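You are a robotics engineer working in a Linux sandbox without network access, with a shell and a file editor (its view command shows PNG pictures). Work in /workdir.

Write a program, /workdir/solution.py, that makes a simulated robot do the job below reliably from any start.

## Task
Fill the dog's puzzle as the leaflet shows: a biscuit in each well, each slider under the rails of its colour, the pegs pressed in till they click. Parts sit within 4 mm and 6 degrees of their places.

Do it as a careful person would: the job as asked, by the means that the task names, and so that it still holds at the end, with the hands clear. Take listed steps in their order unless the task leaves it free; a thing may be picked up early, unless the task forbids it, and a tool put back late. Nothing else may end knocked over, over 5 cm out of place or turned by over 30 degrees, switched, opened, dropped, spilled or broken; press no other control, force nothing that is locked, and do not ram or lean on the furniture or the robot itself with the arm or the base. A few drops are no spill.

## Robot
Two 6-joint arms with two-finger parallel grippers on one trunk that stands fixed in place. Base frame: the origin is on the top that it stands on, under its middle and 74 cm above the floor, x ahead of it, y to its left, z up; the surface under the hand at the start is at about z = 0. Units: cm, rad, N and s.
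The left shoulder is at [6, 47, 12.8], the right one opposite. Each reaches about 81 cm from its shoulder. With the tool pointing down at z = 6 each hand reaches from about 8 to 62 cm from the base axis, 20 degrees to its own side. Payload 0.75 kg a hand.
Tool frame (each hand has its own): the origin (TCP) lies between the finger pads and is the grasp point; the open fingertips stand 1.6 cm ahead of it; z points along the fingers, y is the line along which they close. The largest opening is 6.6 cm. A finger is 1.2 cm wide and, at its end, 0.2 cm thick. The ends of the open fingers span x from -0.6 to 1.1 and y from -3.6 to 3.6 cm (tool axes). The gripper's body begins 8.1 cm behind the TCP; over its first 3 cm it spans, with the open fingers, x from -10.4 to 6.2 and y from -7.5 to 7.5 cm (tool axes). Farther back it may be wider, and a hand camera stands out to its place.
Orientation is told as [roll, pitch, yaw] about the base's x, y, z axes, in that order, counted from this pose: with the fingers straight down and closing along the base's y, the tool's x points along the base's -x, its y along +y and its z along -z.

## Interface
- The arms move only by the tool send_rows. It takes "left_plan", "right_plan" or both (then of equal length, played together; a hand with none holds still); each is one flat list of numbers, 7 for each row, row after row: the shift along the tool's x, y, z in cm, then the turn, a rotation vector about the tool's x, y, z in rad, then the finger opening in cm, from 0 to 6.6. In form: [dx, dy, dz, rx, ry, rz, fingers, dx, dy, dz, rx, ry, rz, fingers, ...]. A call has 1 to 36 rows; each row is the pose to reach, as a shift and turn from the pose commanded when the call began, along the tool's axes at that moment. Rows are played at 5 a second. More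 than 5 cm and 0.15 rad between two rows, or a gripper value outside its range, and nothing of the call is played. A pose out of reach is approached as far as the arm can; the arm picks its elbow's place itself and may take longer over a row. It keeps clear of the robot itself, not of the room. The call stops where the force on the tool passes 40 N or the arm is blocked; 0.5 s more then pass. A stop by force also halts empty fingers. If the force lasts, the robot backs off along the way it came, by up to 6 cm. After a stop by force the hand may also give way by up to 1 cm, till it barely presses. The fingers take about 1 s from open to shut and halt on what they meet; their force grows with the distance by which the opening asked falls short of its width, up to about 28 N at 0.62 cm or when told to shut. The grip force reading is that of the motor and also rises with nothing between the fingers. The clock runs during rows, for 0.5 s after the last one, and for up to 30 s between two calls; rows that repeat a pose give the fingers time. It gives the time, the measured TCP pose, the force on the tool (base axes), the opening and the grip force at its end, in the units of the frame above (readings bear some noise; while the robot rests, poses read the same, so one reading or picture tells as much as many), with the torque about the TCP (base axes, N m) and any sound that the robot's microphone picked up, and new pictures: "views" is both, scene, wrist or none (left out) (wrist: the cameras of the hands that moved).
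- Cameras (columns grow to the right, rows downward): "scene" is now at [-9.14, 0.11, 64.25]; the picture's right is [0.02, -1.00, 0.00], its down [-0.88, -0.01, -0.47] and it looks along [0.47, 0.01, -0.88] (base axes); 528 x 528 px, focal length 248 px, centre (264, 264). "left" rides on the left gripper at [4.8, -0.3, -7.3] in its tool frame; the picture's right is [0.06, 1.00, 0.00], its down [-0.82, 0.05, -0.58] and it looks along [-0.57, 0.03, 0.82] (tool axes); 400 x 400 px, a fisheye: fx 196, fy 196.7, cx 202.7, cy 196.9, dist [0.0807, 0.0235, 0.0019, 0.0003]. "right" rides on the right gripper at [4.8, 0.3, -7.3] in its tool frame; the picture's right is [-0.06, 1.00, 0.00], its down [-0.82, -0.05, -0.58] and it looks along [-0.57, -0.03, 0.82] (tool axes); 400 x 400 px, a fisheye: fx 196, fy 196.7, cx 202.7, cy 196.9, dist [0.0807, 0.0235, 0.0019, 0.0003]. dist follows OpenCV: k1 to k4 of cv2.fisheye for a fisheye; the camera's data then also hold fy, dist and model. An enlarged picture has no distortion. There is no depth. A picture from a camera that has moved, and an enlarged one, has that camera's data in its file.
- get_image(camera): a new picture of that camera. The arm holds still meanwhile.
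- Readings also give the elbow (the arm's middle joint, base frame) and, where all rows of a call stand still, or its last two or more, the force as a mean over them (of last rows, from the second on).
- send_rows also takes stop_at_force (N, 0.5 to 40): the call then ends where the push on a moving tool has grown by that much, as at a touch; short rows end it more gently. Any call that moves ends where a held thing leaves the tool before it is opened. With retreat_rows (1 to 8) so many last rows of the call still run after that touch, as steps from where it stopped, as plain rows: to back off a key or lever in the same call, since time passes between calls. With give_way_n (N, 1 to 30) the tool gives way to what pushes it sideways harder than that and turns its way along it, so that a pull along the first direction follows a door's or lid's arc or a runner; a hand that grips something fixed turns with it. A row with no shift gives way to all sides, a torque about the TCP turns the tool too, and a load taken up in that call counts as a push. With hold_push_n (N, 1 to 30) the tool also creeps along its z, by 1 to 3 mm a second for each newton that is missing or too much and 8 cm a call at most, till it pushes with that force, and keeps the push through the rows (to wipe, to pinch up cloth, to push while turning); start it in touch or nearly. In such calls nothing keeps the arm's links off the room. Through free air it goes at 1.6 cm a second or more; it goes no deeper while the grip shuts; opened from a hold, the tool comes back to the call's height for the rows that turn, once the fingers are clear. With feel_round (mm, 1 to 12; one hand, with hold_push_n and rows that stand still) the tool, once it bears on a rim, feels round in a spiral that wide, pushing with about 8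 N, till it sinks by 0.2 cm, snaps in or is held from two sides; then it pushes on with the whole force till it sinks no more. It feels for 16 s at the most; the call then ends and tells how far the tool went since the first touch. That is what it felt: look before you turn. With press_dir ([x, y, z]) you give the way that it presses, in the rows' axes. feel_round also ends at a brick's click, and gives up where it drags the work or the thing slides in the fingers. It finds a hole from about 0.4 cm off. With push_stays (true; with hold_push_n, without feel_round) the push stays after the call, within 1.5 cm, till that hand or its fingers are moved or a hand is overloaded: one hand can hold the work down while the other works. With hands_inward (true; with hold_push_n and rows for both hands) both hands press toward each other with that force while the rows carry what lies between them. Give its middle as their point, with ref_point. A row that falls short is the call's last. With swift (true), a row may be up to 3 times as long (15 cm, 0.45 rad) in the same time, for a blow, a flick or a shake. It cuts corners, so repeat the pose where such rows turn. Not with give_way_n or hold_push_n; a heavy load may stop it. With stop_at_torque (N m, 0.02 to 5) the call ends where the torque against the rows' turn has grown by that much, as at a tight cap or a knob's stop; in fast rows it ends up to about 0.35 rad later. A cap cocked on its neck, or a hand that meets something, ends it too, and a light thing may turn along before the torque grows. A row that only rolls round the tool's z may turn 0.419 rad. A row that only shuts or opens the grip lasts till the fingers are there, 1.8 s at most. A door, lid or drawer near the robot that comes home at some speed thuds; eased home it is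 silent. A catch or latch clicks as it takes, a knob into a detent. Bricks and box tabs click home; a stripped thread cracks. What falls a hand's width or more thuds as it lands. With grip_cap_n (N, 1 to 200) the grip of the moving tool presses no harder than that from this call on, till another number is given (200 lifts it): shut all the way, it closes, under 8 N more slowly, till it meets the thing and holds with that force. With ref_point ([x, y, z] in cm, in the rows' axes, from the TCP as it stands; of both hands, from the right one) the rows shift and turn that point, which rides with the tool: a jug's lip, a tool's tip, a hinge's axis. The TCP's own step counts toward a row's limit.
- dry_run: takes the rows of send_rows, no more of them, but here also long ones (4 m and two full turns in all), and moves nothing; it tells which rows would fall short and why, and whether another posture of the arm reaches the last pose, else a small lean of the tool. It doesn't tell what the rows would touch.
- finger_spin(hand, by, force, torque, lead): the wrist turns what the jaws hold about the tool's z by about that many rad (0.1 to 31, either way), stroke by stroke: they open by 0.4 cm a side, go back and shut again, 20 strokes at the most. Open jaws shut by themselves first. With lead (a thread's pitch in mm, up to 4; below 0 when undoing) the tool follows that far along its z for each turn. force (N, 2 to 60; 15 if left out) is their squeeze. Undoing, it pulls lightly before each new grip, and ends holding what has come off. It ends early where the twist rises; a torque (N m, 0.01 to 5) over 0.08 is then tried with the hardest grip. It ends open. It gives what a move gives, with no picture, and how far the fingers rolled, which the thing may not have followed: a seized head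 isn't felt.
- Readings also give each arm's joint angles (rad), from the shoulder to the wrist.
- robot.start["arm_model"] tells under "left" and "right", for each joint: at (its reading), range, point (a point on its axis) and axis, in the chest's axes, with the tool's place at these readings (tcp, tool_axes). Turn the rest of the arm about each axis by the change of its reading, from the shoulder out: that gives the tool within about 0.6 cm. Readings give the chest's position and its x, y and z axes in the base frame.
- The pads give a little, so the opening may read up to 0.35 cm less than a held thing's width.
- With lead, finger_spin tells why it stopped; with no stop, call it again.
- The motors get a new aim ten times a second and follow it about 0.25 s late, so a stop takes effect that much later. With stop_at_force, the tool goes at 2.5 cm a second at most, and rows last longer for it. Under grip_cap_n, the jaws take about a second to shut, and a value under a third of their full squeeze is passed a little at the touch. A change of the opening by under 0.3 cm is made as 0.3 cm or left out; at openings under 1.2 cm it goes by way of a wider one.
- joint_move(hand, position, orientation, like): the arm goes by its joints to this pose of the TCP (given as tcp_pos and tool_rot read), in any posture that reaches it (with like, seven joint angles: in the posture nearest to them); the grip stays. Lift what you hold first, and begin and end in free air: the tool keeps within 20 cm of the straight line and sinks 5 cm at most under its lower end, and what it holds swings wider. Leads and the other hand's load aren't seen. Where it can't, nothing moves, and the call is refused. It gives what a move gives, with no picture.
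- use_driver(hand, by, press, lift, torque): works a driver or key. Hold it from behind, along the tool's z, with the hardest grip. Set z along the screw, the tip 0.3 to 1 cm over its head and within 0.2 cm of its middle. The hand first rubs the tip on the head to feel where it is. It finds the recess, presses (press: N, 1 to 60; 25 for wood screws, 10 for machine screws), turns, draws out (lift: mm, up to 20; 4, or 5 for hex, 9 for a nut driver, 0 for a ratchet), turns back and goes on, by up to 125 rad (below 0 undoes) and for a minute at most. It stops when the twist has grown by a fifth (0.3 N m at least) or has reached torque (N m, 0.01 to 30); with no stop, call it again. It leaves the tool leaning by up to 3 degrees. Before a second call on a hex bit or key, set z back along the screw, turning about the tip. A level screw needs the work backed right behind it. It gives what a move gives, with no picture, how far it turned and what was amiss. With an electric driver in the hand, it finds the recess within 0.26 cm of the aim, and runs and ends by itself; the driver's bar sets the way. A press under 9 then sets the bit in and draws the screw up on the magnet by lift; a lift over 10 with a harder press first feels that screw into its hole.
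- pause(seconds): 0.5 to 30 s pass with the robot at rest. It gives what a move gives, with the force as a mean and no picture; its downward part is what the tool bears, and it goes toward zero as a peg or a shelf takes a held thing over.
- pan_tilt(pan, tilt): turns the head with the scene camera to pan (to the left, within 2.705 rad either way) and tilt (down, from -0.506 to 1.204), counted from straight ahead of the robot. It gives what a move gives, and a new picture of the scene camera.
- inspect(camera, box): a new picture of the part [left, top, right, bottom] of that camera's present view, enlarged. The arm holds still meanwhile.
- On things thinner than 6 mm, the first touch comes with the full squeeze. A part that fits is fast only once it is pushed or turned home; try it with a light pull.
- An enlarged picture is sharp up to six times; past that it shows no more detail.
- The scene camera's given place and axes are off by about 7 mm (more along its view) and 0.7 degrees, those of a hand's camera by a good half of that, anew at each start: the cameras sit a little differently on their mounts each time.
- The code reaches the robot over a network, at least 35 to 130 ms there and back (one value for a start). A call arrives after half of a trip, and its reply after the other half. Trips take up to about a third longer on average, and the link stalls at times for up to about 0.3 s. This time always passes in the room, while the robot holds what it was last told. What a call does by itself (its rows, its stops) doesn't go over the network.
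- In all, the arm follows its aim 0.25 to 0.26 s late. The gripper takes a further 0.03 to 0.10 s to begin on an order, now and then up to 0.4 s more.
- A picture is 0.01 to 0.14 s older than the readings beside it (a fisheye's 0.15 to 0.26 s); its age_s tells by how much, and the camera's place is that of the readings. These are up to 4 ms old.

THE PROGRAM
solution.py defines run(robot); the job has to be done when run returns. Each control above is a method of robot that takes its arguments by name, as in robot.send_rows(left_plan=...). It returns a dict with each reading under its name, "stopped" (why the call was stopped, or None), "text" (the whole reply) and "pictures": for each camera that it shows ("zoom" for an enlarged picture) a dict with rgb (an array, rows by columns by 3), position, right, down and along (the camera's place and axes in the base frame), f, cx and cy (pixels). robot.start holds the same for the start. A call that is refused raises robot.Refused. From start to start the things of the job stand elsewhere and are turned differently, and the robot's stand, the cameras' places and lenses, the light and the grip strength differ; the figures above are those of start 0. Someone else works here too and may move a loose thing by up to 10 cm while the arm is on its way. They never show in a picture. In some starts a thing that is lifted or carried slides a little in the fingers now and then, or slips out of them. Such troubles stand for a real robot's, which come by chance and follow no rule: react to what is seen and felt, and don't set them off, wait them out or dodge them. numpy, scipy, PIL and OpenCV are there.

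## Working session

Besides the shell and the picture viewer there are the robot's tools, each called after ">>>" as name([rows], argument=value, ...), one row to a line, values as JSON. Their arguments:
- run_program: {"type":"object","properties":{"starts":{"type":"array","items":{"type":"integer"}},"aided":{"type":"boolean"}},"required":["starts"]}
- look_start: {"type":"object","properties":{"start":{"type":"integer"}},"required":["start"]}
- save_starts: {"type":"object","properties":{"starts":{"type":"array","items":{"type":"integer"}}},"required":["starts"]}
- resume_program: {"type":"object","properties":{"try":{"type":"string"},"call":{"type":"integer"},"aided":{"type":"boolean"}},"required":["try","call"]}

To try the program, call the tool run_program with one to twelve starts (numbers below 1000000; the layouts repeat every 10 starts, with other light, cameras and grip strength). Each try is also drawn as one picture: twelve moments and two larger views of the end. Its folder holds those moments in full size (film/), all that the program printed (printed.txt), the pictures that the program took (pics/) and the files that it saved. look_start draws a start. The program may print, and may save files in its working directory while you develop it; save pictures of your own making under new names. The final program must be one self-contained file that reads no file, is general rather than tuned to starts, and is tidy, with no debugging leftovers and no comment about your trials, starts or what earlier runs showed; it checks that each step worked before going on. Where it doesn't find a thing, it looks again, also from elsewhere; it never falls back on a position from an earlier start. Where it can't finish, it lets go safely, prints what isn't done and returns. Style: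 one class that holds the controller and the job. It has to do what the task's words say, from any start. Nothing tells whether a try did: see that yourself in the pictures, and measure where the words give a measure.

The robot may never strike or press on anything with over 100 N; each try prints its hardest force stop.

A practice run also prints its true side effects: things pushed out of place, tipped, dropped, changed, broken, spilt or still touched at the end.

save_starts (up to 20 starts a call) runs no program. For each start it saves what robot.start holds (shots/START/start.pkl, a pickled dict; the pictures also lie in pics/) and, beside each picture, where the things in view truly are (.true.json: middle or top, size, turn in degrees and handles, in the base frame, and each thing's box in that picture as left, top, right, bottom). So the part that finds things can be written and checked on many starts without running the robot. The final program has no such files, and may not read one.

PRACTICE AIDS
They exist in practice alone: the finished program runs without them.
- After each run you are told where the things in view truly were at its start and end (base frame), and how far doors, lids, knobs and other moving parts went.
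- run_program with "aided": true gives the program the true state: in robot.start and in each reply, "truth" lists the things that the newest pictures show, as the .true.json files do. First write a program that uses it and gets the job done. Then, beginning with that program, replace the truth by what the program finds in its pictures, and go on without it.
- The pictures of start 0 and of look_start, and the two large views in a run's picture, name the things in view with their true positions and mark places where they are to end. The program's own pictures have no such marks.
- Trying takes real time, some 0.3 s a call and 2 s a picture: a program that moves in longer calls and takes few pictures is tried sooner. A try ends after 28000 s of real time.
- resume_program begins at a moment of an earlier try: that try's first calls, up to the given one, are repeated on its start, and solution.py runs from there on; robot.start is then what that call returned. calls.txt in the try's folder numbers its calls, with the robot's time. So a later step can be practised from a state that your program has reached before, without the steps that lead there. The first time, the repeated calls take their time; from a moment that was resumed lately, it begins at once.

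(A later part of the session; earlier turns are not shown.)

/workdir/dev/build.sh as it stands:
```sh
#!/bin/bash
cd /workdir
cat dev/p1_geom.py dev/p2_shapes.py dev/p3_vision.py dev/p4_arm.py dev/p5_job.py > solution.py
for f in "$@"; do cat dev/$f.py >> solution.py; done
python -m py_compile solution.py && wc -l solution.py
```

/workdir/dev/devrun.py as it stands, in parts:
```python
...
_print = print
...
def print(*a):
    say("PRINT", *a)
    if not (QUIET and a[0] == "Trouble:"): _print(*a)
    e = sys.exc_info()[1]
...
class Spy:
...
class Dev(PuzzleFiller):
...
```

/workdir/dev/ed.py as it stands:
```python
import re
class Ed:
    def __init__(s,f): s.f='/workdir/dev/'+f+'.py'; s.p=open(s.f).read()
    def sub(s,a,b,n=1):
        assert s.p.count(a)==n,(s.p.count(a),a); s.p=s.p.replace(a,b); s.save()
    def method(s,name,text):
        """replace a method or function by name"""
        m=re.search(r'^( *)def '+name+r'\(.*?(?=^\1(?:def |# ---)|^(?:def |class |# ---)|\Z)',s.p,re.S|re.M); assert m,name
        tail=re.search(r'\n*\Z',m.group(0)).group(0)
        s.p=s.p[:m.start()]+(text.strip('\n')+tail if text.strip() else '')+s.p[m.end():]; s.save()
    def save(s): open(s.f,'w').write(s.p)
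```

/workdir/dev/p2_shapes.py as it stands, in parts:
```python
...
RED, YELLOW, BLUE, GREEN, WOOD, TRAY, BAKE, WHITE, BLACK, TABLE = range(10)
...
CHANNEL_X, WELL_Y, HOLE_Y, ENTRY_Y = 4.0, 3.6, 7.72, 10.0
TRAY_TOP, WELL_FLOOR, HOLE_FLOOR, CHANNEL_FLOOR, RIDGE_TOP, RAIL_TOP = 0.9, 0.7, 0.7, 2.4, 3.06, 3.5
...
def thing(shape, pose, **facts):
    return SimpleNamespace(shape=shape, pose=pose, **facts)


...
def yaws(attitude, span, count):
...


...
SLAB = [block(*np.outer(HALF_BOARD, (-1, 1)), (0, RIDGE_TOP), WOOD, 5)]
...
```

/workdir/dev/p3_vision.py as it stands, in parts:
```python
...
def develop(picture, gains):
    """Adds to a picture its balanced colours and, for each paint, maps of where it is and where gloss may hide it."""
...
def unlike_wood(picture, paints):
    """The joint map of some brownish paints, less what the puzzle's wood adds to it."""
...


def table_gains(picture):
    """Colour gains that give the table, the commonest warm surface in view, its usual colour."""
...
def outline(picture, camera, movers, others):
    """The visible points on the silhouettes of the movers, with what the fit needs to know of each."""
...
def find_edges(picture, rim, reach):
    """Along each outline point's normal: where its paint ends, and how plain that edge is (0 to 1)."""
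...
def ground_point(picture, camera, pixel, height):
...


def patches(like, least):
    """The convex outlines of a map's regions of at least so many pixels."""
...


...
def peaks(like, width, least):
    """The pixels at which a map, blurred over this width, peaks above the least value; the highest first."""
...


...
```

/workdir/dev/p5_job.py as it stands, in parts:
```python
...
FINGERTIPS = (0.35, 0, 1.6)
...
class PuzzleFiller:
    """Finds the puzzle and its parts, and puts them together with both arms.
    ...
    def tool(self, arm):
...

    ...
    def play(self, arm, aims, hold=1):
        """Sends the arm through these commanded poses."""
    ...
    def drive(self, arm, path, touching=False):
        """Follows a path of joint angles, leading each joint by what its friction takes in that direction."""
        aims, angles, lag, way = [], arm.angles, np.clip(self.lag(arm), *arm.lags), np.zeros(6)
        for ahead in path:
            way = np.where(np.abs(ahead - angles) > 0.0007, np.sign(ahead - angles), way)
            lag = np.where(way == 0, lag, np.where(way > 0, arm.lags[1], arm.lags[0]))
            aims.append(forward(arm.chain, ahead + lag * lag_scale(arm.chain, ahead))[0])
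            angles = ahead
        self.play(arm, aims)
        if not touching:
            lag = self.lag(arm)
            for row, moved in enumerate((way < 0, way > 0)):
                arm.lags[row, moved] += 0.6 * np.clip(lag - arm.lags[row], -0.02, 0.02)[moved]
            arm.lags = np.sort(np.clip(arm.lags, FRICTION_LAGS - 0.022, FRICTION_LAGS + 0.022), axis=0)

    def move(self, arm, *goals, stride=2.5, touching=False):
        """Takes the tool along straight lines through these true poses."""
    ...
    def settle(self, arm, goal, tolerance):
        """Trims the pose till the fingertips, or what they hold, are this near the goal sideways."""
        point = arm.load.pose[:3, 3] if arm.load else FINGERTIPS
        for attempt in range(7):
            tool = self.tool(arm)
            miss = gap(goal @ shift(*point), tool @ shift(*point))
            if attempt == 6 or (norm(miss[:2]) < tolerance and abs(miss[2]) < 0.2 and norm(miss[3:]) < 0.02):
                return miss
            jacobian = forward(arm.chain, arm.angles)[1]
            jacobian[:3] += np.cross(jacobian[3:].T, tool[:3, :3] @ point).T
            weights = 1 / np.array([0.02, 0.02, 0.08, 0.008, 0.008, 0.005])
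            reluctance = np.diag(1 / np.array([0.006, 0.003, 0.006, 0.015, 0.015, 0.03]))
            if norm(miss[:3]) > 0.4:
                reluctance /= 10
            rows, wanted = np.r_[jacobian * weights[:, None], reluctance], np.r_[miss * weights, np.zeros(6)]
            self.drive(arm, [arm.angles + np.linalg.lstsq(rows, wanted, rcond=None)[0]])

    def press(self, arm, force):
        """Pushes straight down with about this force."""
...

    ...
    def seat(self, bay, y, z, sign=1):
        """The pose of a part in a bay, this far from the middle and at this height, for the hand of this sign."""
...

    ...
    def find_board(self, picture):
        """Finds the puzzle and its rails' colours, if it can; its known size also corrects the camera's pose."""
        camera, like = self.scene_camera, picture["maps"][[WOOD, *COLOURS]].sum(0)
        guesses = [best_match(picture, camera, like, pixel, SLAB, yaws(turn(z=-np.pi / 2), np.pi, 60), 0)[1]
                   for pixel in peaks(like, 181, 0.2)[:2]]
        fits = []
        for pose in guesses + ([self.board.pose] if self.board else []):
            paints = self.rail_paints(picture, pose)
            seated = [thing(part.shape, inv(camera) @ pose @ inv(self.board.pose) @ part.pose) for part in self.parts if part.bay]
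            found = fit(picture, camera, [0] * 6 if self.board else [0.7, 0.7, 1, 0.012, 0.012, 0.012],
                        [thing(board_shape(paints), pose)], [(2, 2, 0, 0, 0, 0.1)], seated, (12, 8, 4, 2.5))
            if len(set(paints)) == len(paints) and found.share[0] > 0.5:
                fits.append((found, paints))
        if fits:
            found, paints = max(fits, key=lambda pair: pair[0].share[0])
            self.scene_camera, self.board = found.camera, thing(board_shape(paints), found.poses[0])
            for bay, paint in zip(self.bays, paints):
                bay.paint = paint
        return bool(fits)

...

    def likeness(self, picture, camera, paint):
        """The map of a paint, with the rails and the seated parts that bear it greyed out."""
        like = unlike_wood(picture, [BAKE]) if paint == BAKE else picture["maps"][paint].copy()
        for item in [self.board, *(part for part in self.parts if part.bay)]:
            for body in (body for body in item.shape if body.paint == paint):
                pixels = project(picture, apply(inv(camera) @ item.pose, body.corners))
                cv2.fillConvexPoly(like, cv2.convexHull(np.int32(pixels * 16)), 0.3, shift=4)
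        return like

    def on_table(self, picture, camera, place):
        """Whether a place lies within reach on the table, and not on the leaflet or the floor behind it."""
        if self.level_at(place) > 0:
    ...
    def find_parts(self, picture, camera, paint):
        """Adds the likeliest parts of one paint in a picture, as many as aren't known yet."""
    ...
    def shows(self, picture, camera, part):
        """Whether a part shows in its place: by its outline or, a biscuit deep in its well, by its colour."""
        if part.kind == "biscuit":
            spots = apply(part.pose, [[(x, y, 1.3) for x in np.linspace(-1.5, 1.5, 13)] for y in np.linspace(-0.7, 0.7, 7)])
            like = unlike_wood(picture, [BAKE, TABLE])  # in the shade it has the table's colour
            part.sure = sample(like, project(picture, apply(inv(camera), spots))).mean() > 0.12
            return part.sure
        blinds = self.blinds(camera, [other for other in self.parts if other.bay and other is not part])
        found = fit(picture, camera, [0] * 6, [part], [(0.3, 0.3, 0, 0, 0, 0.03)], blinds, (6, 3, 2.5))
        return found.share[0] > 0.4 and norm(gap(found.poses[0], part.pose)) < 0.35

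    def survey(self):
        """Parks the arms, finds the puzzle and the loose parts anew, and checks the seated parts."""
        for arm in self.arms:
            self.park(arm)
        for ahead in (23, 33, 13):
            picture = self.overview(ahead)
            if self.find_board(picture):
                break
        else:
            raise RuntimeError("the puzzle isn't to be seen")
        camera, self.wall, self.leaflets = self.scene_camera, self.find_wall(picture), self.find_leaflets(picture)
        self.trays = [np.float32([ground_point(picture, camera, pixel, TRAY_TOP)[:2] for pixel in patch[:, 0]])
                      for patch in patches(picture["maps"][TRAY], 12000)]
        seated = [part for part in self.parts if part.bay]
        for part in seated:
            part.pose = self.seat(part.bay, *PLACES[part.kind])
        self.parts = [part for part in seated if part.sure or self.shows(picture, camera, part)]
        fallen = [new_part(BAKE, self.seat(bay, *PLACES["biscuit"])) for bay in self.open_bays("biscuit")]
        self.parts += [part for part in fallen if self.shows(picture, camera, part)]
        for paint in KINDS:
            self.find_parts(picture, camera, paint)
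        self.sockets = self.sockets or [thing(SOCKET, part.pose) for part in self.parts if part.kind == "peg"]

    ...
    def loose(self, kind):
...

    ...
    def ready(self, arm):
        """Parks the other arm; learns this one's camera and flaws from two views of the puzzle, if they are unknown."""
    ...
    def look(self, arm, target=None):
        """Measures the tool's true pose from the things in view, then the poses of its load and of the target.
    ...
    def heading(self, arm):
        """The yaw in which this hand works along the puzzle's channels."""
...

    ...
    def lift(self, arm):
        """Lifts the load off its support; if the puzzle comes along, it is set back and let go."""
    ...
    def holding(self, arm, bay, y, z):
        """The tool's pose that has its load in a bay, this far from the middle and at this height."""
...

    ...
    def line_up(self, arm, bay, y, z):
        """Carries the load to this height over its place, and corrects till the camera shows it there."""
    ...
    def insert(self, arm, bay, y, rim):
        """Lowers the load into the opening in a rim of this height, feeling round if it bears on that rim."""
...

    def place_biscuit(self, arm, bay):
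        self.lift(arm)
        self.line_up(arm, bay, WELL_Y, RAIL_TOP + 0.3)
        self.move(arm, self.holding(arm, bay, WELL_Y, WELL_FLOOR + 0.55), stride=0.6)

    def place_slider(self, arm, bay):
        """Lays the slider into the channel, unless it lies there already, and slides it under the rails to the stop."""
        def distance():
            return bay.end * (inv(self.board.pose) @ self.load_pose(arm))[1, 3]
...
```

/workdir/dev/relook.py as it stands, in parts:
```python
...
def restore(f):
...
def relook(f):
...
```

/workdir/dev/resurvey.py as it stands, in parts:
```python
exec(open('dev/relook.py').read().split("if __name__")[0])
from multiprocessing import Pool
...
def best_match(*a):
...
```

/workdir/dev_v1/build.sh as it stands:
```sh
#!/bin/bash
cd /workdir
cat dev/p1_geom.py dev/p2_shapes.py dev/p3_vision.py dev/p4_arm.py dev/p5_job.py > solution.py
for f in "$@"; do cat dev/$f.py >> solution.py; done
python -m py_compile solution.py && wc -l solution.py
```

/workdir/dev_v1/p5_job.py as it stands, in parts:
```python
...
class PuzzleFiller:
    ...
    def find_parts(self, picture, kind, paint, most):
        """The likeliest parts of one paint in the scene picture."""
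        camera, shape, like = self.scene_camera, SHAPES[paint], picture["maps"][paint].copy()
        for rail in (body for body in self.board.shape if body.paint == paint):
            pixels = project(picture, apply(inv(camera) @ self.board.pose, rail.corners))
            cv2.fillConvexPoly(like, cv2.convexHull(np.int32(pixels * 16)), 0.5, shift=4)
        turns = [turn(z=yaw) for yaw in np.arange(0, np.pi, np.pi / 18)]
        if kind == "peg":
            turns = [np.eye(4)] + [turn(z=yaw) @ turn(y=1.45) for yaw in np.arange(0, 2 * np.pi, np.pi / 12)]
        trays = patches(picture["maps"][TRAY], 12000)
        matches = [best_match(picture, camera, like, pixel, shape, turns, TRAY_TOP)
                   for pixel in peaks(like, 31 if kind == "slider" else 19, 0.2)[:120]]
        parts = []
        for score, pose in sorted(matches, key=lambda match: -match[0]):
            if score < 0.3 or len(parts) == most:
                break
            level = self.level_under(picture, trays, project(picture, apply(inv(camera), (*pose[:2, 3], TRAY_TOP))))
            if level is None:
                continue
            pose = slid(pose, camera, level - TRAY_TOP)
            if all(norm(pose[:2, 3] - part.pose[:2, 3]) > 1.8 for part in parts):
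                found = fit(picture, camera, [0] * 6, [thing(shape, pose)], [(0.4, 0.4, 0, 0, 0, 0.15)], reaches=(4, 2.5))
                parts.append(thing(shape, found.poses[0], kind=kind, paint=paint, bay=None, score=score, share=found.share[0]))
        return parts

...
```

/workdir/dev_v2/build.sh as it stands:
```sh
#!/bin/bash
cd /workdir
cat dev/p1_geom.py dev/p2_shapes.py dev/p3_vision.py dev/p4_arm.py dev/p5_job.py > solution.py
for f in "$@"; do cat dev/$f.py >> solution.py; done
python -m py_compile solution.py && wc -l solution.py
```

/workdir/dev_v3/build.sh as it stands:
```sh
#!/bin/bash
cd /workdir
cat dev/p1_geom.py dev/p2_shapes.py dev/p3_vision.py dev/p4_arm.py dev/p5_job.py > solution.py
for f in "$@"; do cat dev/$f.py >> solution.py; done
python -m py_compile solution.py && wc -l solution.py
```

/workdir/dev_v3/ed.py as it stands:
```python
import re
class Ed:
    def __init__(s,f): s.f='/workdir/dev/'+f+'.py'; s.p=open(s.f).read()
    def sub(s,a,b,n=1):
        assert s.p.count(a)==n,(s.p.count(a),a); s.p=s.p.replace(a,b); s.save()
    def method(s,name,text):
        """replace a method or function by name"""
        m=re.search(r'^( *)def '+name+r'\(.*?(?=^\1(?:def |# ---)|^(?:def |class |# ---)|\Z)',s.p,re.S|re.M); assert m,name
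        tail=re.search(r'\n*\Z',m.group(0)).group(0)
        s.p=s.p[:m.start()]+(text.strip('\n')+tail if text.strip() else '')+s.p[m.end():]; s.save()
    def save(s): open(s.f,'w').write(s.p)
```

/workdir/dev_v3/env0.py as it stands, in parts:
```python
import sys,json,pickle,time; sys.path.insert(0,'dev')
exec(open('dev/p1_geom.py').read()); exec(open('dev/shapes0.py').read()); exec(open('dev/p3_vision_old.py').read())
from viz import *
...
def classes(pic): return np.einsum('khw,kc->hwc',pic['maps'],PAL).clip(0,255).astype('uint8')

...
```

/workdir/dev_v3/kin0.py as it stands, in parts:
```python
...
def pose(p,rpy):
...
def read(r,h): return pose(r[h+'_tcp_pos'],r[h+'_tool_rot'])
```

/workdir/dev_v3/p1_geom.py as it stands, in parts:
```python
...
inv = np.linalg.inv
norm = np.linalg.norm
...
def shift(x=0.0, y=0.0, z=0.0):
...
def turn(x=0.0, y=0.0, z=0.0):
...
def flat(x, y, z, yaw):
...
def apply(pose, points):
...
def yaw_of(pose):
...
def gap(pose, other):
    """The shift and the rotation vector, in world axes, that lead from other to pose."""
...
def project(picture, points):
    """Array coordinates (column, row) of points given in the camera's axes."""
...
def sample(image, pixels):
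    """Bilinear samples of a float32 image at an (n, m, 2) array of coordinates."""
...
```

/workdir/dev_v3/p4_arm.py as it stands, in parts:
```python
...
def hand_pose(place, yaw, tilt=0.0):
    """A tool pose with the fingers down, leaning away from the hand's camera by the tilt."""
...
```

```bash
cd /workdir; cat > /tmp/w.py <<'E'
exec(open('dev/resurvey.py').read().split("if __name__ ==")[0].rsplit("if __name__",1)[0])
ims=[]
for f in sys.argv[1:]:
    s,st,d=restore(f)
    p=develop(d['raw'],table_gains(d['raw'])); s.park=lambda arm:None; s.overview=lambda a:p
    PuzzleFiller.survey(s); s.parts=[q for q in s.parts if q.bay]
    _ot=s.on_table
    def ot(*a):
        r=_ot(*a)
        if not r: print('   off table',a[2])
        return r
    s.on_table=ot
    SC.clear(); s.find_parts(p,s.scene_camera,BAKE); im=p['rgb'].copy(); like=s.likeness(p,s.scene_camera,BAKE)
    print(f,[(round(a,2),b[:2,3].round(0).tolist()) for a,b in SC][:8])
    for t in s.trays: cv2.polylines(im,[np.int32(project(p,apply(inv(s.scene_camera),np.c_[t,np.full(len(t),.9)])))],True,(255,0,255))
    ims.append(np.hstack([im[:,600:1400],np.repeat(np.uint8(255*like[:,600:1400,None]),3,2)]))
cv2.imwrite('/tmp/m.png',np.vstack(ims)[...,::-1])
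E
ls runs/021_start43/view*.pkl | head -3; python /tmp/w.py runs/021_start38/view001.pkl $(ls runs/021_start43/view*.pkl | sed -n 2p) 2>&1 | tail -30
```

```text
runs/021_start43/view001.pkl
runs/021_start43/view002.pkl
runs/021_start43/view025.pkl
runs/021_start38/view001.pkl [(0.37, [19.0, -21.0]), (0.31, [19.0, -25.0]), (0.29, [20.0, -35.0]), (0.26, [19.0, -30.0])]
   off table [ 42.78 -27.84   2.  ]
runs/021_start43/view002.pkl [(0.63, [16.0, -35.0]), (0.65, [16.0, -30.0]), (0.66, [16.0, -25.0]), (0.66, [16.0, -20.0]), (0.09, [7.0, -7.0]), (0.09, [8.0, -11.0])]
```

View /tmp/m.png

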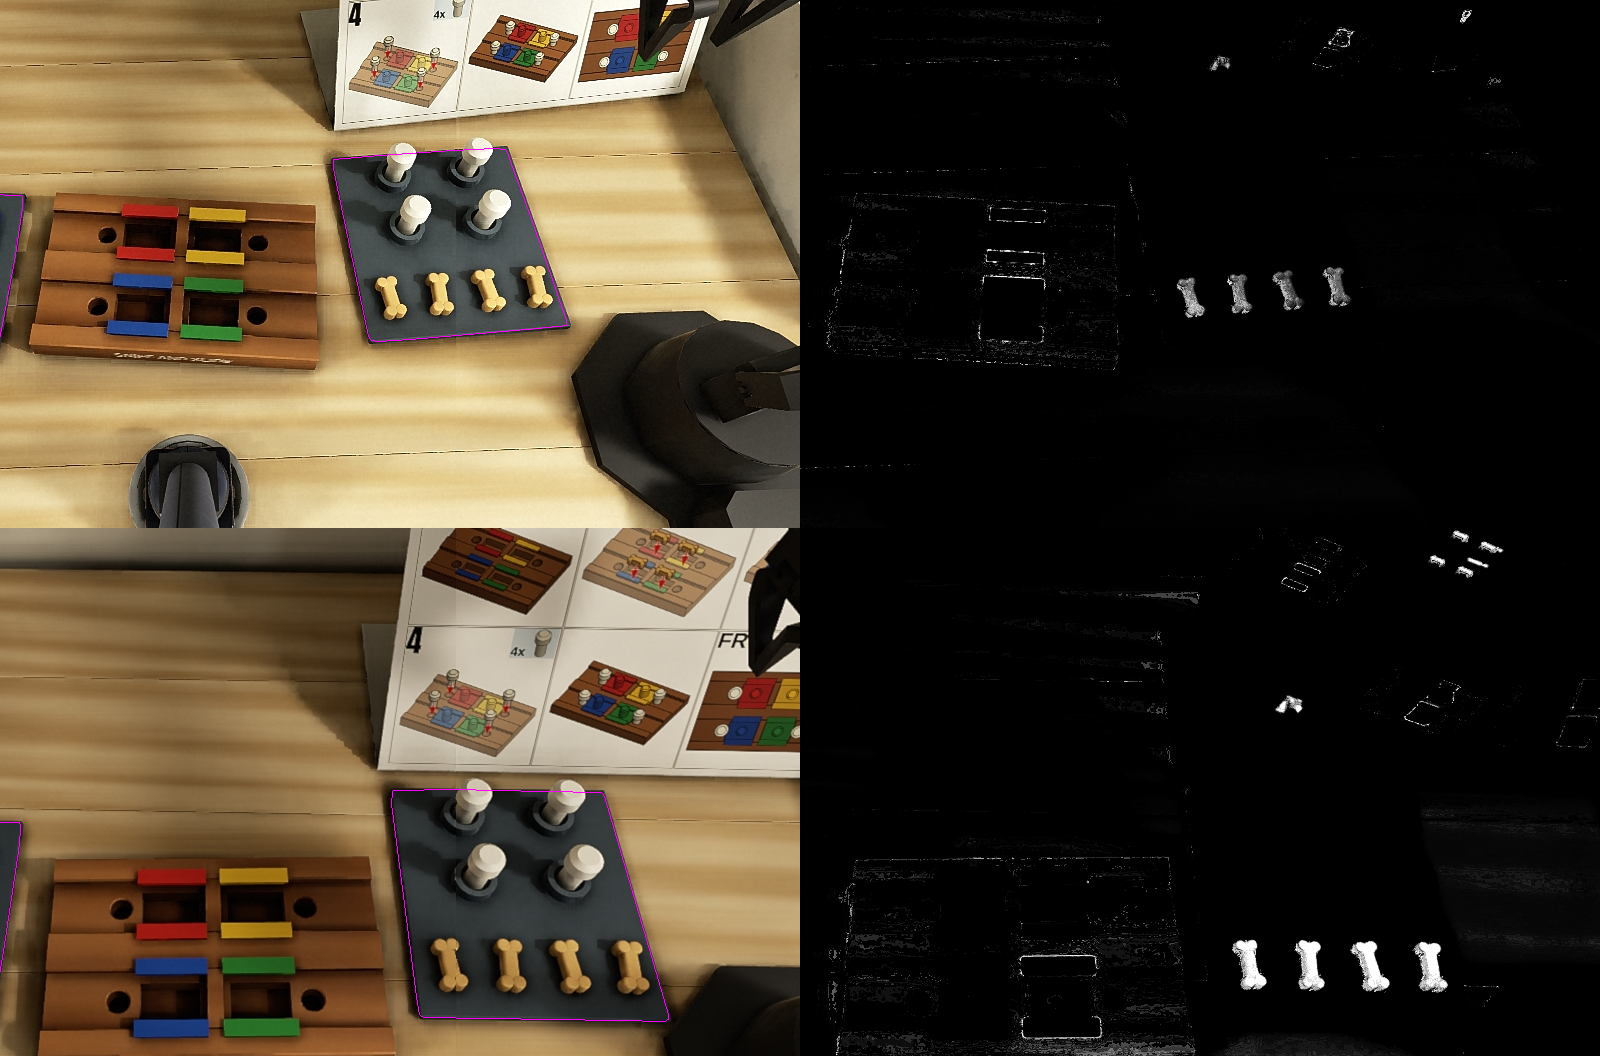

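```bash
cd /workdir; cat > /tmp/w.py <<'E'
exec(open('dev/relook.py').read().split("if __name__")[0])
_fit=fit; R=[]
def fit(*a,**k):
    r=_fit(*a,**k); R.append((r,a)); return r
ims=[]
for f in sorted(glob.glob('runs/021*/view001.pkl'))+['runs/021_start43/view002.pkl']:
    s,st,d=restore(f); R.clear()
    p=develop(d['raw'],table_gains(d['raw'])); ok=s.find_board(p)
    print(f,ok,[(r.share[0].round(2),r.expected[0].round(),a[3][0].pose[:2,3].round(1),round(np.degrees(yaw_of(a[3][0].pose))),r.poses[0][:2,3].round(1)) for r,a in R],table_gains(d['raw']))
    if '43/view001' in f:
        r,a=R[0]; im=p['rgb'].copy(); rim=outline(p,r.camera,[thing(a[3][0].shape,r.poses[0])],[]); e,pl=find_edges(p,rim,2.5)
        im=cv2.resize(im,None,fx=2,fy=2)
        for (u,v),k in zip(rim.pixel,pl>.25): cv2.circle(im,(int(u*2+.5),int(v*2+.5)),1,(0,255,0) if k else (255,0,255),-1)
        cv2.imwrite('/tmp/m.png',np.hstack([im[300:1000,1100:2000],cv2.resize(classes(p),None,fx=2,fy=2)[300:1000,1100:2000]])[...,::-1])
E
python /tmp/w.py
```

```text
runs/021_start30/view001.pkl True [(np.float64(0.76), np.float64(542.0), array([20.4, -1.6]), 6, array([20., -1.])), (np.float64(0.12), np.float64(201.0), array([ 51.6, -52.5]), -18, array([ 52. , -52.8]))] [1.17 1.17 1.1 ]
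runs/021_start31/view001.pkl True [(np.float64(0.78), np.float64(561.0), array([21.5,  1.4]), 6, array([20.9,  1.1])), (np.float64(0.78), np.float64(561.0), array([21.5,  1.4]), 6, array([20.9,  1.1]))] [1.2  1.23 1.19]
runs/021_start32/view001.pkl True [(np.float64(0.78), np.float64(544.0), array([24.5,  0.9]), -6, array([25.7,  0.4])), (np.float64(0.36), np.float64(17.0), array([ 60. , -47.9]), 75, array([ 60.2, -48.4]))] [1.03 0.99 0.93]
runs/021_start33/view001.pkl True [(np.float64(0.83), np.float64(487.0), array([14.7, -0.5]), 3, array([16.1, -0.9])), (np.float64(0.17), np.float64(26.0), array([ 70.2, -31.8]), 75, array([ 70. , -32.3]))] [1.24 1.24 1.32]
runs/021_start34/view001.pkl True [(np.float64(0.82), np.float64(423.0), array([23.9, -1.1]), -6, array([24.9, -0.9]))] [1.04 1.07 1.09]
runs/021_start35/view001.pkl True [(np.float64(0.8), np.float64(533.0), array([20.7, -1.2]), 0, array([20.5, -1.1])), (np.float64(0.15), np.float64(169.0), array([ 57.6, -54.5]), -18, array([ 59.1, -55.6]))] [0.95 0.89 0.85]
runs/021_start36/view001.pkl True [(np.float64(0.78), np.float64(558.0), array([20.2,  0.3]), 9, array([20.3, -0. ])), (np.float64(0.34), np.float64(13.0), array([ 64. , -50.9]), 78, array([ 63.9, -50.6]))] [1.03 1.04 1.09]
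runs/021_start37/view001.pkl True [(np.float64(0.78), np.float64(510.0), array([26.1,  2.9]), 0, array([25.6,  2.6])), (np.float64(0.13), np.float64(150.0), array([ 53.8, -50. ]), -24, array([ 55.2, -50.7]))] [1.12 1.17 1.23]
runs/021_start38/view001.pkl True [(np.float64(0.83), np.float64(511.0), array([21.2,  0.2]), -6, array([21.6,  0.2])), (np.float64(0.09), np.float64(302.0), array([ 47.6, -49.7]), 3, array([ 48.7, -50.7]))] [0.8  0.76 0.76]
runs/021_start39/view001.pkl True [(np.float64(0.82), np.float64(591.0), array([23.2, -6. ]), -3, array([23.1, -5.3]))] [1.01 1.01 1.01]
runs/021_start43/view001.pkl False [(np.float64(0.39), np.float64(645.0), array([15.8,  0.5]), 3, array([15.7,  0.2])), (np.float64(0.08), np.float64(342.0), array([ 44.6, -51.2]), -30, array([ 46.5, -52.7]))] [1.03 1.04 1.07]
runs/021_start47/view001.pkl True [(np.float64(0.79), np.float64(463.0), array([25.5,  1.6]), 0, array([24.9,  1.4]))] [0.97 1.02 1.06]
runs/021_start43/view002.pkl True [(np.float64(0.83), np.float64(627.0), array([15.2, -0.7]), 3, array([15.9, -0.8])), (np.float64(0.21), np.float64(66.0), array([ 73.1, -35.4]), 72, array([ 73.4, -35.7]))] [1.04 1.06 1.1 ]
```

View /tmp/m.png

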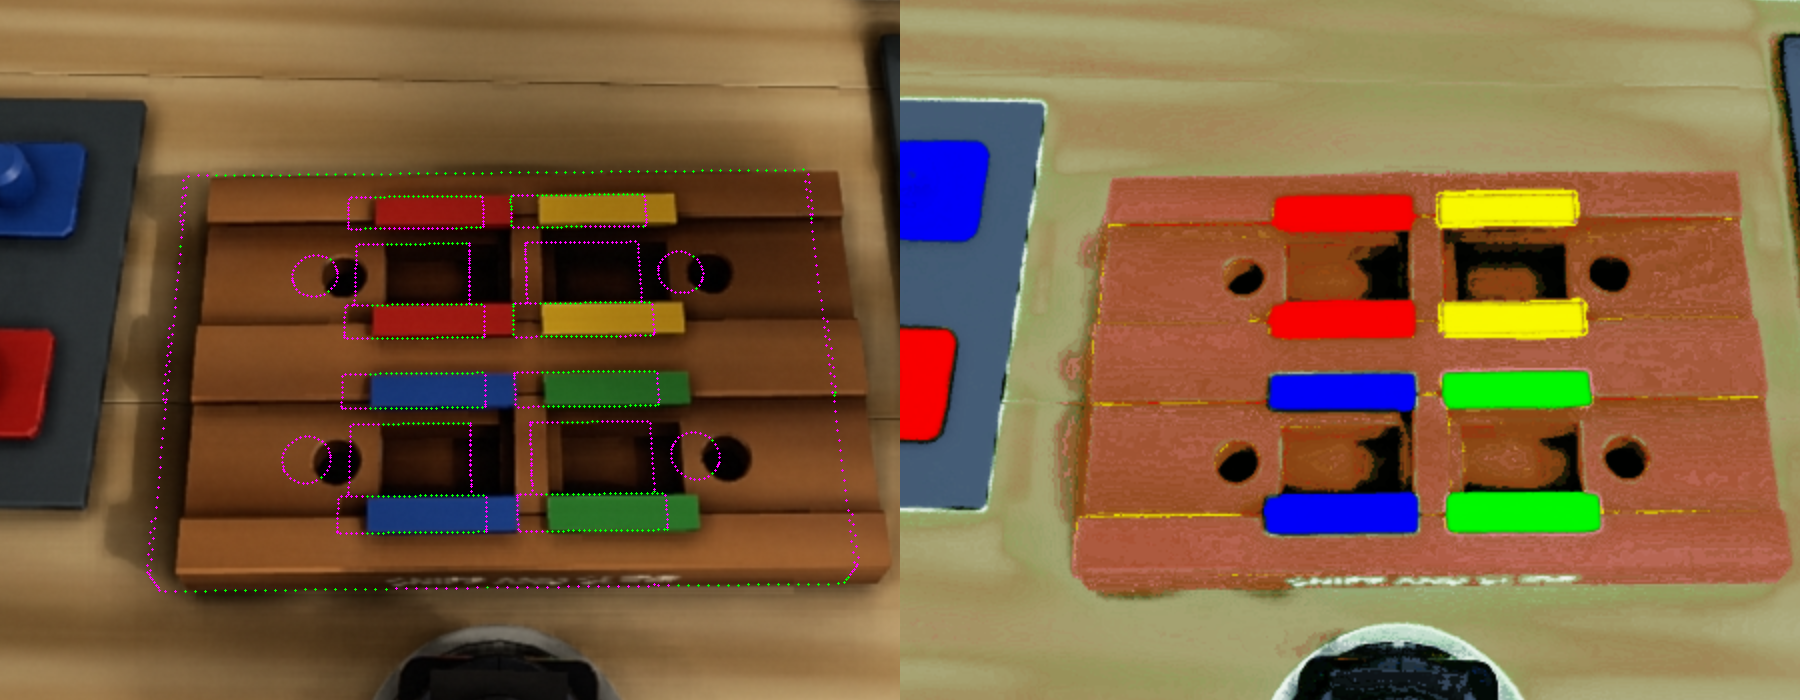

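```bash
cd /workdir; cat > /tmp/w.py <<'E'
exec(open('dev/relook.py').read().split("if __name__")[0])
def stat(p,cam,T):
    out=[]
    for t in T:
        if 'bone' in t['name'] and t['centre'][2]>1.5:
            P=flat(*t['centre'][:2],2.15,np.radians(t['yaw'])); out.append(P)
    return out
for f in sorted(glob.glob('runs/021*/view001.pkl')):
    s,st,d=restore(f); g=table_gains(d['raw']); p=develop(d['raw'],g); s.park=lambda arm:None; s.overview=lambda a:p
    try: PuzzleFiller.survey(s)
    except Exception: continue
    def col(p,cam,parts):
        px=np.concatenate([project(p,apply(inv(cam)@q.pose,[[(x,y,1.28) for x in np.linspace(-1.4,1.4,9)] for y in (-.2,0,.2)])) for q in parts])
        return f"raw {np.median(sample(np.float32(p['rgb']),px),(0,1)).round()} bal {np.median(sample(p['colours'],px),(0,1)).round()} B {np.median(sample(p['maps'][BAKE],px)):.2f} T {np.median(sample(p['maps'][TABLE],px)):.2f} W {np.median(sample(p['maps'][WOOD],px)):.2f} Y {np.median(sample(p['maps'][YELLOW],px)):.2f}"
    msg=f[9:16]+' '+col(p,s.scene_camera,s.loose('biscuit'))
    for lf in sorted(glob.glob(f[:-11]+'look*.pkl'))[2:3]:
        s,st,d=restore(lf); PuzzleFiller.look(s,st['arm'],st['target']); msg+=' | hand '+col(s.view.picture,s.view.camera,[st['target']])+f" g {st['arm'].gains[1]:.2f}"
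    print(msg)
E
python /tmp/w.py; echo; cat runs/021*/log.txt | grep -B2 "grip \[1.61\]" | grep -E "move .* to \[.* 3\.[0-9]+ *\]" | sed -E 's/.* off \[([^]]*)\].* F \[([^]]*)\].*/\1 \2/' | awk '{d=sqrt($1*$1+$2*$2); printf "%.2f/%.2f/%d ", d,$3,$6} END{print ""}'; echo settle-left; cat runs/021*/log.txt | grep "settle" | sed -E 's/.*settle ([0-9]+) left \[([^]]*)\].*/\1 \2/' | awk '{n++; if ($4<-0.3||$4>0.3) printf "%d:%.2f ", $1,$4; c[$1]++} END{print n; for(k in c) printf "%s=%d ",k,c[k]; print ""}'; grep -c "felt\|feel" runs/021*/log.txt | tr '\n' ' '
```

```text
start30 raw [186. 146.  84.] bal [216. 172.  93.] B 0.85 T 0.03 W 0.05 Y 0.03 | hand raw [166. 123.  66.] bal [158. 116.  58.] B 0.64 T 0.05 W 0.26 Y 0.01 g 0.94
start31 raw [181. 141.  80.] bal [218. 175.  96.] B 0.86 T 0.04 W 0.04 Y 0.03 | hand raw [183. 142.  77.] bal [172. 128.  66.] B 0.70 T 0.05 W 0.21 Y 0.02 g 0.91
start32 raw [202. 168. 101.] bal [208. 167.  93.] B 0.79 T 0.07 W 0.07 Y 0.03 | hand raw [151. 115.  65.] bal [147. 109.  54.] B 0.56 T 0.08 W 0.30 Y 0.01 g 0.94
start33 raw [168. 128.  66.] bal [209. 159.  87.] B 0.82 T 0.03 W 0.09 Y 0.03 | hand raw [170. 129.  67.] bal [185. 145.  76.] B 0.73 T 0.05 W 0.16 Y 0.03 g 1.11
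start34 raw [198. 160.  88.] bal [206. 172.  96.] B 0.77 T 0.11 W 0.06 Y 0.03 | hand raw [167. 120.  60.] bal [155. 114.  57.] B 0.62 T 0.07 W 0.26 Y 0.01 g 0.95
start35 raw [206. 182. 111.] bal [196. 162.  94.] B 0.52 T 0.31 W 0.10 Y 0.03 | hand raw [178. 147.  79.] bal [150. 111.  57.] B 0.55 T 0.10 W 0.29 Y 0.01 g 0.75
start36 raw [204. 160.  81.] bal [209. 165.  88.] B 0.83 T 0.03 W 0.07 Y 0.04 | hand raw [137. 102.  49.] bal [139. 100.  49.] B 0.56 T 0.08 W 0.32 Y 0.00 g 0.98
start37 raw [189. 143.  75.] bal [212. 168.  92.] B 0.84 T 0.04 W 0.06 Y 0.03 | hand raw [160. 114.  56.] bal [149. 107.  53.] B 0.61 T 0.05 W 0.27 Y 0.01 g 0.94
start38 raw [239. 210. 124.] bal [190. 159.  94.] B 0.38 T 0.42 W 0.11 Y 0.03 | hand raw [221. 182. 100.] bal [185. 142.  75.] B 0.74 T 0.04 W 0.16 Y 0.02 g 0.78
start39 raw [201. 162.  89.] bal [203. 164.  91.] B 0.78 T 0.08 W 0.08 Y 0.03 | hand raw [182. 139.  75.] bal [158. 118.  61.] B 0.55 T 0.09 W 0.30 Y 0.01 g 0.85
start47 raw [211. 164.  87.] bal [204. 167.  93.] B 0.77 T 0.09 W 0.07 Y 0.03 | hand raw [198. 138.  67.] bal [158. 115.  57.] B 0.68 T 0.04 W 0.23 Y 0.01 g 0.84

0.09/0.02/1 0.07/-0.00/2 0.05/0.00/2 0.10/-0.01/2 0.14/0.11/2 0.22/-0.06/2 0.13/-0.06/2 0.18/-0.09/2 0.15/-0.11/2 0.28/-0.05/2 0.07/0.04/2 0.24/0.59/14 0.09/0.10/2 0.14/-0.11/2 0.05/-0.08/1 0.01/-0.04/2 0.07/-0.15/2 0.07/-0.11/2 0.22/0.28/2 0.05/-0.08/2 0.06/-0.07/2 0.10/0.17/1 0.03/-0.04/1 0.09/-0.06/1 0.09/-0.04/2 0.16/-0.34/1 0.08/0.00/2 0.07/-0.07/2 0.14/-0.11/2 0.17/-0.01/2 0.02/-0.06/3 0.08/-0.13/2 0.08/-0.09/2 0.05/0.02/2 0.13/-0.02/2 0.09/-0.01/3 0.10/-0.07/1 0.07/-0.14/1 0.05/-0.09/1 0.06/-0.11/3 0.13/0.13/1 0.08/0.05/2 0.08/0.04/2 0.09/0.06/1 0.12/-0.04/2 0.04/0.05/2 
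settle-left
6:-0.73 6:-0.44 6:-0.33 6:-0.40 6:-0.47 6:-1.07 289
1=187 2=44 3=17 4=12 5=10 6=19 
runs/021_start30/log.txt:0 runs/021_start31/log.txt:0 runs/021_start32/log.txt:0 runs/021_start33/log.txt:0 runs/021_start34/log.txt:0 runs/021_start35/log.txt:0 runs/021_start36/log.txt:0 runs/021_start37/log.txt:0 runs/021_start38/log.txt:0 runs/021_start39/log.txt:0 runs/021_start43/log.txt:0 runs/021_start47/log.txt:0 
```

```bash
cd /workdir; cat > dev/xdesc.py <<'E'


def run(robot):
    spy = Spy(robot); s = Dev(spy); s.survey(); arm = s.arms[1]; s.ready(arm); R = {}
    for rep in range(3):
        for bay in s.bays:
            at = lambda z: hand_pose(s.seat(bay, WELL_Y, z)[:3, 3], s.heading(arm), 0 if bay.end > 0 or rep else -0.35)
            miss = lambda z: gap(s.tool(arm) @ shift(*FINGERTIPS), at(z) @ shift(*FINGERTIPS))[:3]
            for scheme in 'ABC':
                s.move(arm, shift(0, -7, 0) @ at(12)); s.move(arm, at(12)); s.move(arm, at(8.6), stride=.8); s.settle(arm, at(8.6), .15); s.settle(arm, at(8.6), .08)
                for k, z in enumerate({'A': [6.05], 'B': [7.7, 6.8, 6.0], 'C': [8.1, 7.6, 7.1, 6.6, 6.0]}[scheme]):
                    s.move(arm, at(z), stride=.5); R.setdefault((scheme, k), []).append(miss(z))
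    for k, v in R.items():
        v = np.array(v); d = norm(v[:, :2], axis=1); _print(k, 'rms', np.sqrt((v ** 2).mean(0)), 'max', d.max().round(2))
E
dev/build.sh devrun xdesc
```

```text
1576 solution.py
```

>>> run_program(starts=[32,33], aided=true)

```text
start 32: the program ran to its end; ended at 437 s after 335 calls; force stops 0; side effects: none; picture: runs/022_start32/film.png
truly, at the start (base frame, cm): dog puzzle board middle [25.5, 0.5, 1.7], turned -96.0 degrees; bone biscuit middle [20.1, -19.9, 1.6], turned -2.0 degrees; red slider middle [20.0, 21.9, 2.4], turned -90.0 degrees; bone biscuit middle [19.5, -24.7, 1.6], turned -12.0 degrees; yellow slider middle [20.0, 31.5, 2.4], turned -90.0 degrees; bone biscuit middle [19.0, -29.6, 1.6], turned -2.0 degrees; blue slider middle [29.0, 21.9, 2.4], turned -90.0 degrees; bone biscuit middle [18.4, -34.5, 1.6], turned -12.0 degrees; green slider middle [29.0, 31.5, 2.4], turned -90.0 degrees; locking peg middle [27.5, -24.0, 3.5], turned -97.0 degrees; locking peg middle [26.5, -32.0, 3.5], turned -97.0 degrees; locking peg middle [33.9, -24.8, 3.5], turned -97.0 degrees; locking peg middle [33.0, -32.7, 3.5], turned -97.0 degrees; leaflet middle [52.8, -39.2, 13.3], turned -88.0 degrees; biscuit board middle [26.0, -27.9, 1.1], turned -97.0 degrees; slider board middle [24.5, 26.7, 0.5], turned -90.0 degrees
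truly, at the end (base frame, cm): dog puzzle board middle [25.5, 0.5, 1.7], turned -96.0 degrees; bone biscuit middle [20.1, -19.9, 1.6], turned -2.0 degrees; red slider middle [20.0, 21.9, 2.4], turned -90.0 degrees; bone biscuit middle [19.5, -24.7, 1.6], turned -12.0 degrees; yellow slider middle [20.0, 31.5, 2.4], turned -90.0 degrees; bone biscuit middle [19.0, -29.6, 1.6], turned -2.0 degrees; blue slider middle [29.0, 21.9, 2.4], turned -90.0 degrees; bone biscuit middle [18.4, -34.5, 1.6], turned -12.0 degrees; green slider middle [29.0, 31.5, 2.4], turned -90.0 degrees; locking peg middle [27.5, -24.0, 3.5], turned -97.0 degrees; locking peg middle [26.5, -32.0, 3.5], turned -97.0 degrees; locking peg middle [33.9, -24.8, 3.5], turned -97.0 degrees; locking peg middle [33.0, -32.7, 3.5], turned -97.0 degrees; biscuit board middle [26.0, -27.9, 1.1], turned -97.0 degrees; slider board middle [24.5, 26.7, 0.5], turned -90.0 degrees
('A', 0) rms [0.09 0.09 0.11] max 0.2
('B', 0) rms [0.07 0.11 0.15] max 0.29
('B', 1) rms [0.07 0.05 0.09] max 0.17
('B', 2) rms [0.02 0.04 0.06] max 0.11
('C', 0) rms [0.07 0.05 0.17] max 0.16
('C', 1) rms [0.06 0.07 0.11] max 0.15
('C', 2) rms [0.08 0.1  0.22] max 0.34
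('C', 3) rms [0.09 0.08 0.14] max 0.26
('C', 4) rms [0.06 0.05 0.12] max 0.13

start 33: the program ran to its end; ended at 386 s after 284 calls; force stops 0; side effects: none; picture: runs/022_start33/film.png
truly, at the start (base frame, cm): dog puzzle board middle [15.8, -1.0, 1.7], turned -88.0 degrees; bone biscuit middle [15.6, -20.2, 1.6], turned 5.0 degrees; red slider middle [15.0, 21.9, 2.4], turned -90.0 degrees; bone biscuit middle [15.6, -25.1, 1.6], turned -5.0 degrees; yellow slider middle [15.0, 31.5, 2.4], turned -90.0 degrees; bone biscuit middle [15.6, -30.0, 1.6], turned 5.0 degrees; blue slider middle [24.0, 21.9, 2.4], turned -90.0 degrees; bone biscuit middle [15.7, -34.9, 1.6], turned -5.0 degrees; green slider middle [24.0, 31.5, 2.4], turned -90.0 degrees; locking peg middle [23.4, -23.4, 3.5], turned -90.0 degrees; locking peg middle [23.4, -31.4, 3.5], turned -90.0 degrees; locking peg middle [29.9, -23.4, 3.5], turned -90.0 degrees; locking peg middle [29.9, -31.4, 3.5], turned -90.0 degrees; leaflet middle [45.2, -37.5, 13.3], turned -90.0 degrees; biscuit board middle [22.4, -27.4, 1.1], turned -90.0 degrees; slider board middle [19.5, 26.7, 0.5], turned -90.0 degrees
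truly, at the end (base frame, cm): dog puzzle board middle [15.8, -1.0, 1.7], turned -88.0 degrees; bone biscuit middle [15.6, -20.2, 1.6], turned 5.0 degrees; red slider middle [15.0, 21.9, 2.4], turned -90.0 degrees; bone biscuit middle [15.6, -25.1, 1.6], turned -5.0 degrees; yellow slider middle [15.0, 31.5, 2.4], turned -90.0 degrees; bone biscuit middle [15.6, -30.0, 1.6], turned 5.0 degrees; blue slider middle [24.0, 21.9, 2.4], turned -90.0 degrees; bone biscuit middle [15.7, -34.9, 1.6], turned -5.0 degrees; green slider middle [24.0, 31.5, 2.4], turned -90.0 degrees; locking peg middle [23.4, -31.4, 3.5], turned -90.0 degrees; locking peg middle [29.9, -31.4, 3.5], turned -90.0 degrees; biscuit board middle [22.4, -27.4, 1.1], turned -90.0 degrees; slider board middle [19.5, 26.7, 0.5], turned -90.0 degrees
('A', 0) rms [0.06 0.03 0.09] max 0.09
('B', 0) rms [0.05 0.05 0.08] max 0.15
('B', 1) rms [0.04 0.05 0.05] max 0.13
('B', 2) rms [0.03 0.04 0.05] max 0.08
('C', 0) rms [0.04 0.05 0.08] max 0.13
('C', 1) rms [0.06 0.03 0.09] max 0.12
('C', 2) rms [0.04 0.03 0.06] max 0.1
('C', 3) rms [0.04 0.06 0.06] max 0.15
('C', 4) rms [0.05 0.08 0.15] max 0.23
```

```bash
cd /workdir; cat > /tmp/e.py <<'E'
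import sys; sys.path.insert(0,'/workdir/dev')
from ed import Ed
e=Ed('p3_vision')
e.method('unlike_wood','''
def biscuit_map(picture):
    """Where biscuits are: their paint's map, less what the puzzle's wood adds to it."""
    return np.clip(1.3 * picture["maps"][BAKE] - 0.5 * picture["maps"][WOOD], 0, 1)


def rule_out_table(picture, outlines):
    """Counts the table's colour as a biscuit's within these outlines: in glare or shade the two look the same."""
    covered = np.zeros(picture["rgb"].shape[:2], np.uint8)
    for corners in outlines:
        cv2.fillConvexPoly(covered, cv2.convexHull(np.int32(corners)), 1)
    picture["maps"][BAKE] += picture["maps"][TABLE] * cv2.erode(covered, np.ones((7, 7)))
''')
e=Ed('p5_job')
e.sub('''            like = unlike_wood(picture, [BAKE, TABLE])  # in the shade it has the table's colour
            part.sure = sample(like, project(picture, apply(inv(camera), spots))).mean() > 0.12
''','''            part.sure = sample(biscuit_map(picture), project(picture, apply(inv(camera), spots))).mean() > 0.1
''')
e.method('likeness','''
    def likeness(self, picture, camera, paint):
        """The map of a paint, with the rails and the seated parts that look like it toned down."""
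        like, alike = (biscuit_map(picture), (BAKE, YELLOW)) if paint == BAKE else (picture["maps"][paint], (paint,))
        most = np.ones_like(like)
        for item in [self.board, *(part for part in self.parts if part.bay)]:
            for body in (body for body in item.shape if body.paint in alike):
                pixels = project(picture, apply(inv(camera) @ item.pose, body.corners))
                cv2.fillConvexPoly(most, cv2.convexHull(np.int32(pixels)), 0.25)
        return np.minimum(like, cv2.erode(most, np.ones((3, 3))))
''')
e.sub('''        self.trays = [np.float32([ground_point(picture, camera, pixel, TRAY_TOP)[:2] for pixel in patch[:, 0]])
                      for patch in patches(picture["maps"][TRAY], 12000)]
''','''        trays = patches(picture["maps"][TRAY], 12000)
        self.trays = [np.float32([ground_point(picture, camera, pixel, TRAY_TOP)[:2] for pixel in tray[:, 0]]) for tray in trays]
        rule_out_table(picture, [*trays, project(picture, apply(inv(camera) @ self.board.pose, SLAB[0].corners))])
''')
e.sub('''        guesses = [best_match(picture, camera, like, pixel, SLAB, yaws(turn(z=-np.pi / 2), np.pi, 60), 0)[1]
                   for pixel in peaks(like, 181, 0.2)[:2]]
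        fits = []
''','''        guesses = [best_match(picture, camera, like, pixel, SLAB, yaws(turn(z=-np.pi / 2), np.pi, 60), 0)[1]
                   for pixel in peaks(like, 181, 0.2)[:2]]
        guesses = [pose @ shift(x, y) for pose in guesses for x, y in ((0, 1), (0, -1), (1, 0), (-1, 0))]
        fits = []
''')
e.sub('''[(2, 2, 0, 0, 0, 0.1)], seated, (12, 8, 4, 2.5))''','''[(2, 2, 0, 0, 0, 0.1)], seated, (16, 10, 5, 2.5))''')
e.sub('''            if attempt == 6 or (norm(miss[:2]) < tolerance and abs(miss[2]) < 0.2 and norm(miss[3:]) < 0.02):
                return miss
''','''            if miss[2] < -0.3 and self.reply[arm.side + "_wrist_force"][2] > 9:  # it has come to rest on something
                self.press(arm, 0)
                return miss
            if attempt == 6 or (norm(miss[:2]) < tolerance and abs(miss[2]) < 0.2 and norm(miss[3:]) < 0.02):
                return miss
''')
e.sub('''        self.play(arm, aims)
        if not touching:
''','''        self.play(arm, aims)
        if not touching and self.reply[arm.side + "_wrist_force"][2] < 9:
''')
e.method('place_biscuit','''
    def place_biscuit(self, arm, bay):
        """Lowers the biscuit into the well in even steps, each of which makes up for the last one's miss."""
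        self.lift(arm)
        self.line_up(arm, bay, WELL_Y, WELL_FLOOR + 4)
        for above in (3.1, 2.2, 1.3, 0.5):
            self.move(arm, self.holding(arm, bay, WELL_Y, WELL_FLOOR + above), stride=0.5)
''')
E
python /tmp/e.py; cat runs/021*/log.txt | grep -E "^  move" | grep -v " T " | sed -E 's/.* off \[([^]]*)\].* F \[([^]]*)\].*/\1 \2/' | awk '{if ($6>5) printf "%.2f/%d ", $3,$6; n++} END{print n}'; time python dev/resurvey.py '021_start3[0-79]' '021_start38' '021_start43' '020_start[04]' | cut -c1-150 | uniq -f1
```

```text
0.59/14 0.83/14 1.03/23 -0.30/16 0.71/21 0.09/6 0.11/16 0.20/12 0.49/30 1.04/21 0.02/16 1.36/23 1194
021_start43/view025 MISSED bone biscuit [-17.2 -21.1   0.7]
021_start43/view062 MISSED bone biscuit [-16.4 -21.3   0.7]
021_start43/view076 MISSED bone biscuit [-16.5 -21.3   0.7]
021_start43/view090 MISSED bone biscuit [-16.4 -21.3   0.7]
biscuit 102 [0.68 0.73 0.78 0.83]
slider 252 [0.8  0.81 0.87 0.91]
peg 288 [0.63 0.68 0.73 0.78]
real	3m47.588s
user	3m45.063s
sys	0m2.805s
```

```bash
cd /workdir; ls runs/021_start43/view*.pkl | tr '\n' ' ' | sed 's#runs/021_start43/##g'; cat > /tmp/w.py <<'E'
exec(open('dev/resurvey.py').read().split("if __name__ ==")[0].rsplit("if __name__",1)[0])
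ims=[]
for f in sys.argv[1:]:
    s,st,d=restore(f)
    p=develop(d['raw'],table_gains(d['raw'])); s.park=lambda arm:None; s.overview=lambda a:p
    PuzzleFiller.survey(s); s.parts=[q for q in s.parts if q.bay]
    _ot=s.on_table
    def ot(*a):
        r=_ot(*a)
        if not r: print('   off table',a[2])
        return r
    s.on_table=ot
    SC.clear(); s.find_parts(p,s.scene_camera,BAKE); im=p['rgb'].copy(); like=s.likeness(p,s.scene_camera,BAKE)
    print(f,[(round(a,2),b[:2,3].round(0).tolist()) for a,b in SC][:8])
    ims.append(np.hstack([im[:,600:1400],np.repeat(np.uint8(255*like[:,600:1400,None]),3,2)]))
cv2.imwrite('/tmp/m.png',np.vstack(ims)[...,::-1])
E
python /tmp/w.py runs/021_start43/view025.pkl runs/021_start43/view026.pkl
```

```text
view001.pkl view002.pkl view025.pkl view034.pkl view041.pkl view048.pkl view055.pkl view062.pkl view069.pkl view076.pkl view083.pkl view090.pkl view097.pkl    off table [ 42.78 -27.74   2.  ]
runs/021_start43/view025.pkl []Traceback (most recent call last):
  File "/tmp/w.py", line 4, in <module>
    s,st,d=restore(f)
           ~~~~~~~^^^
  File "<string>", line 5, in restore
FileNotFoundError: [Errno 2] No such file or directory: 'runs/021_start43/view026.pkl'
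```

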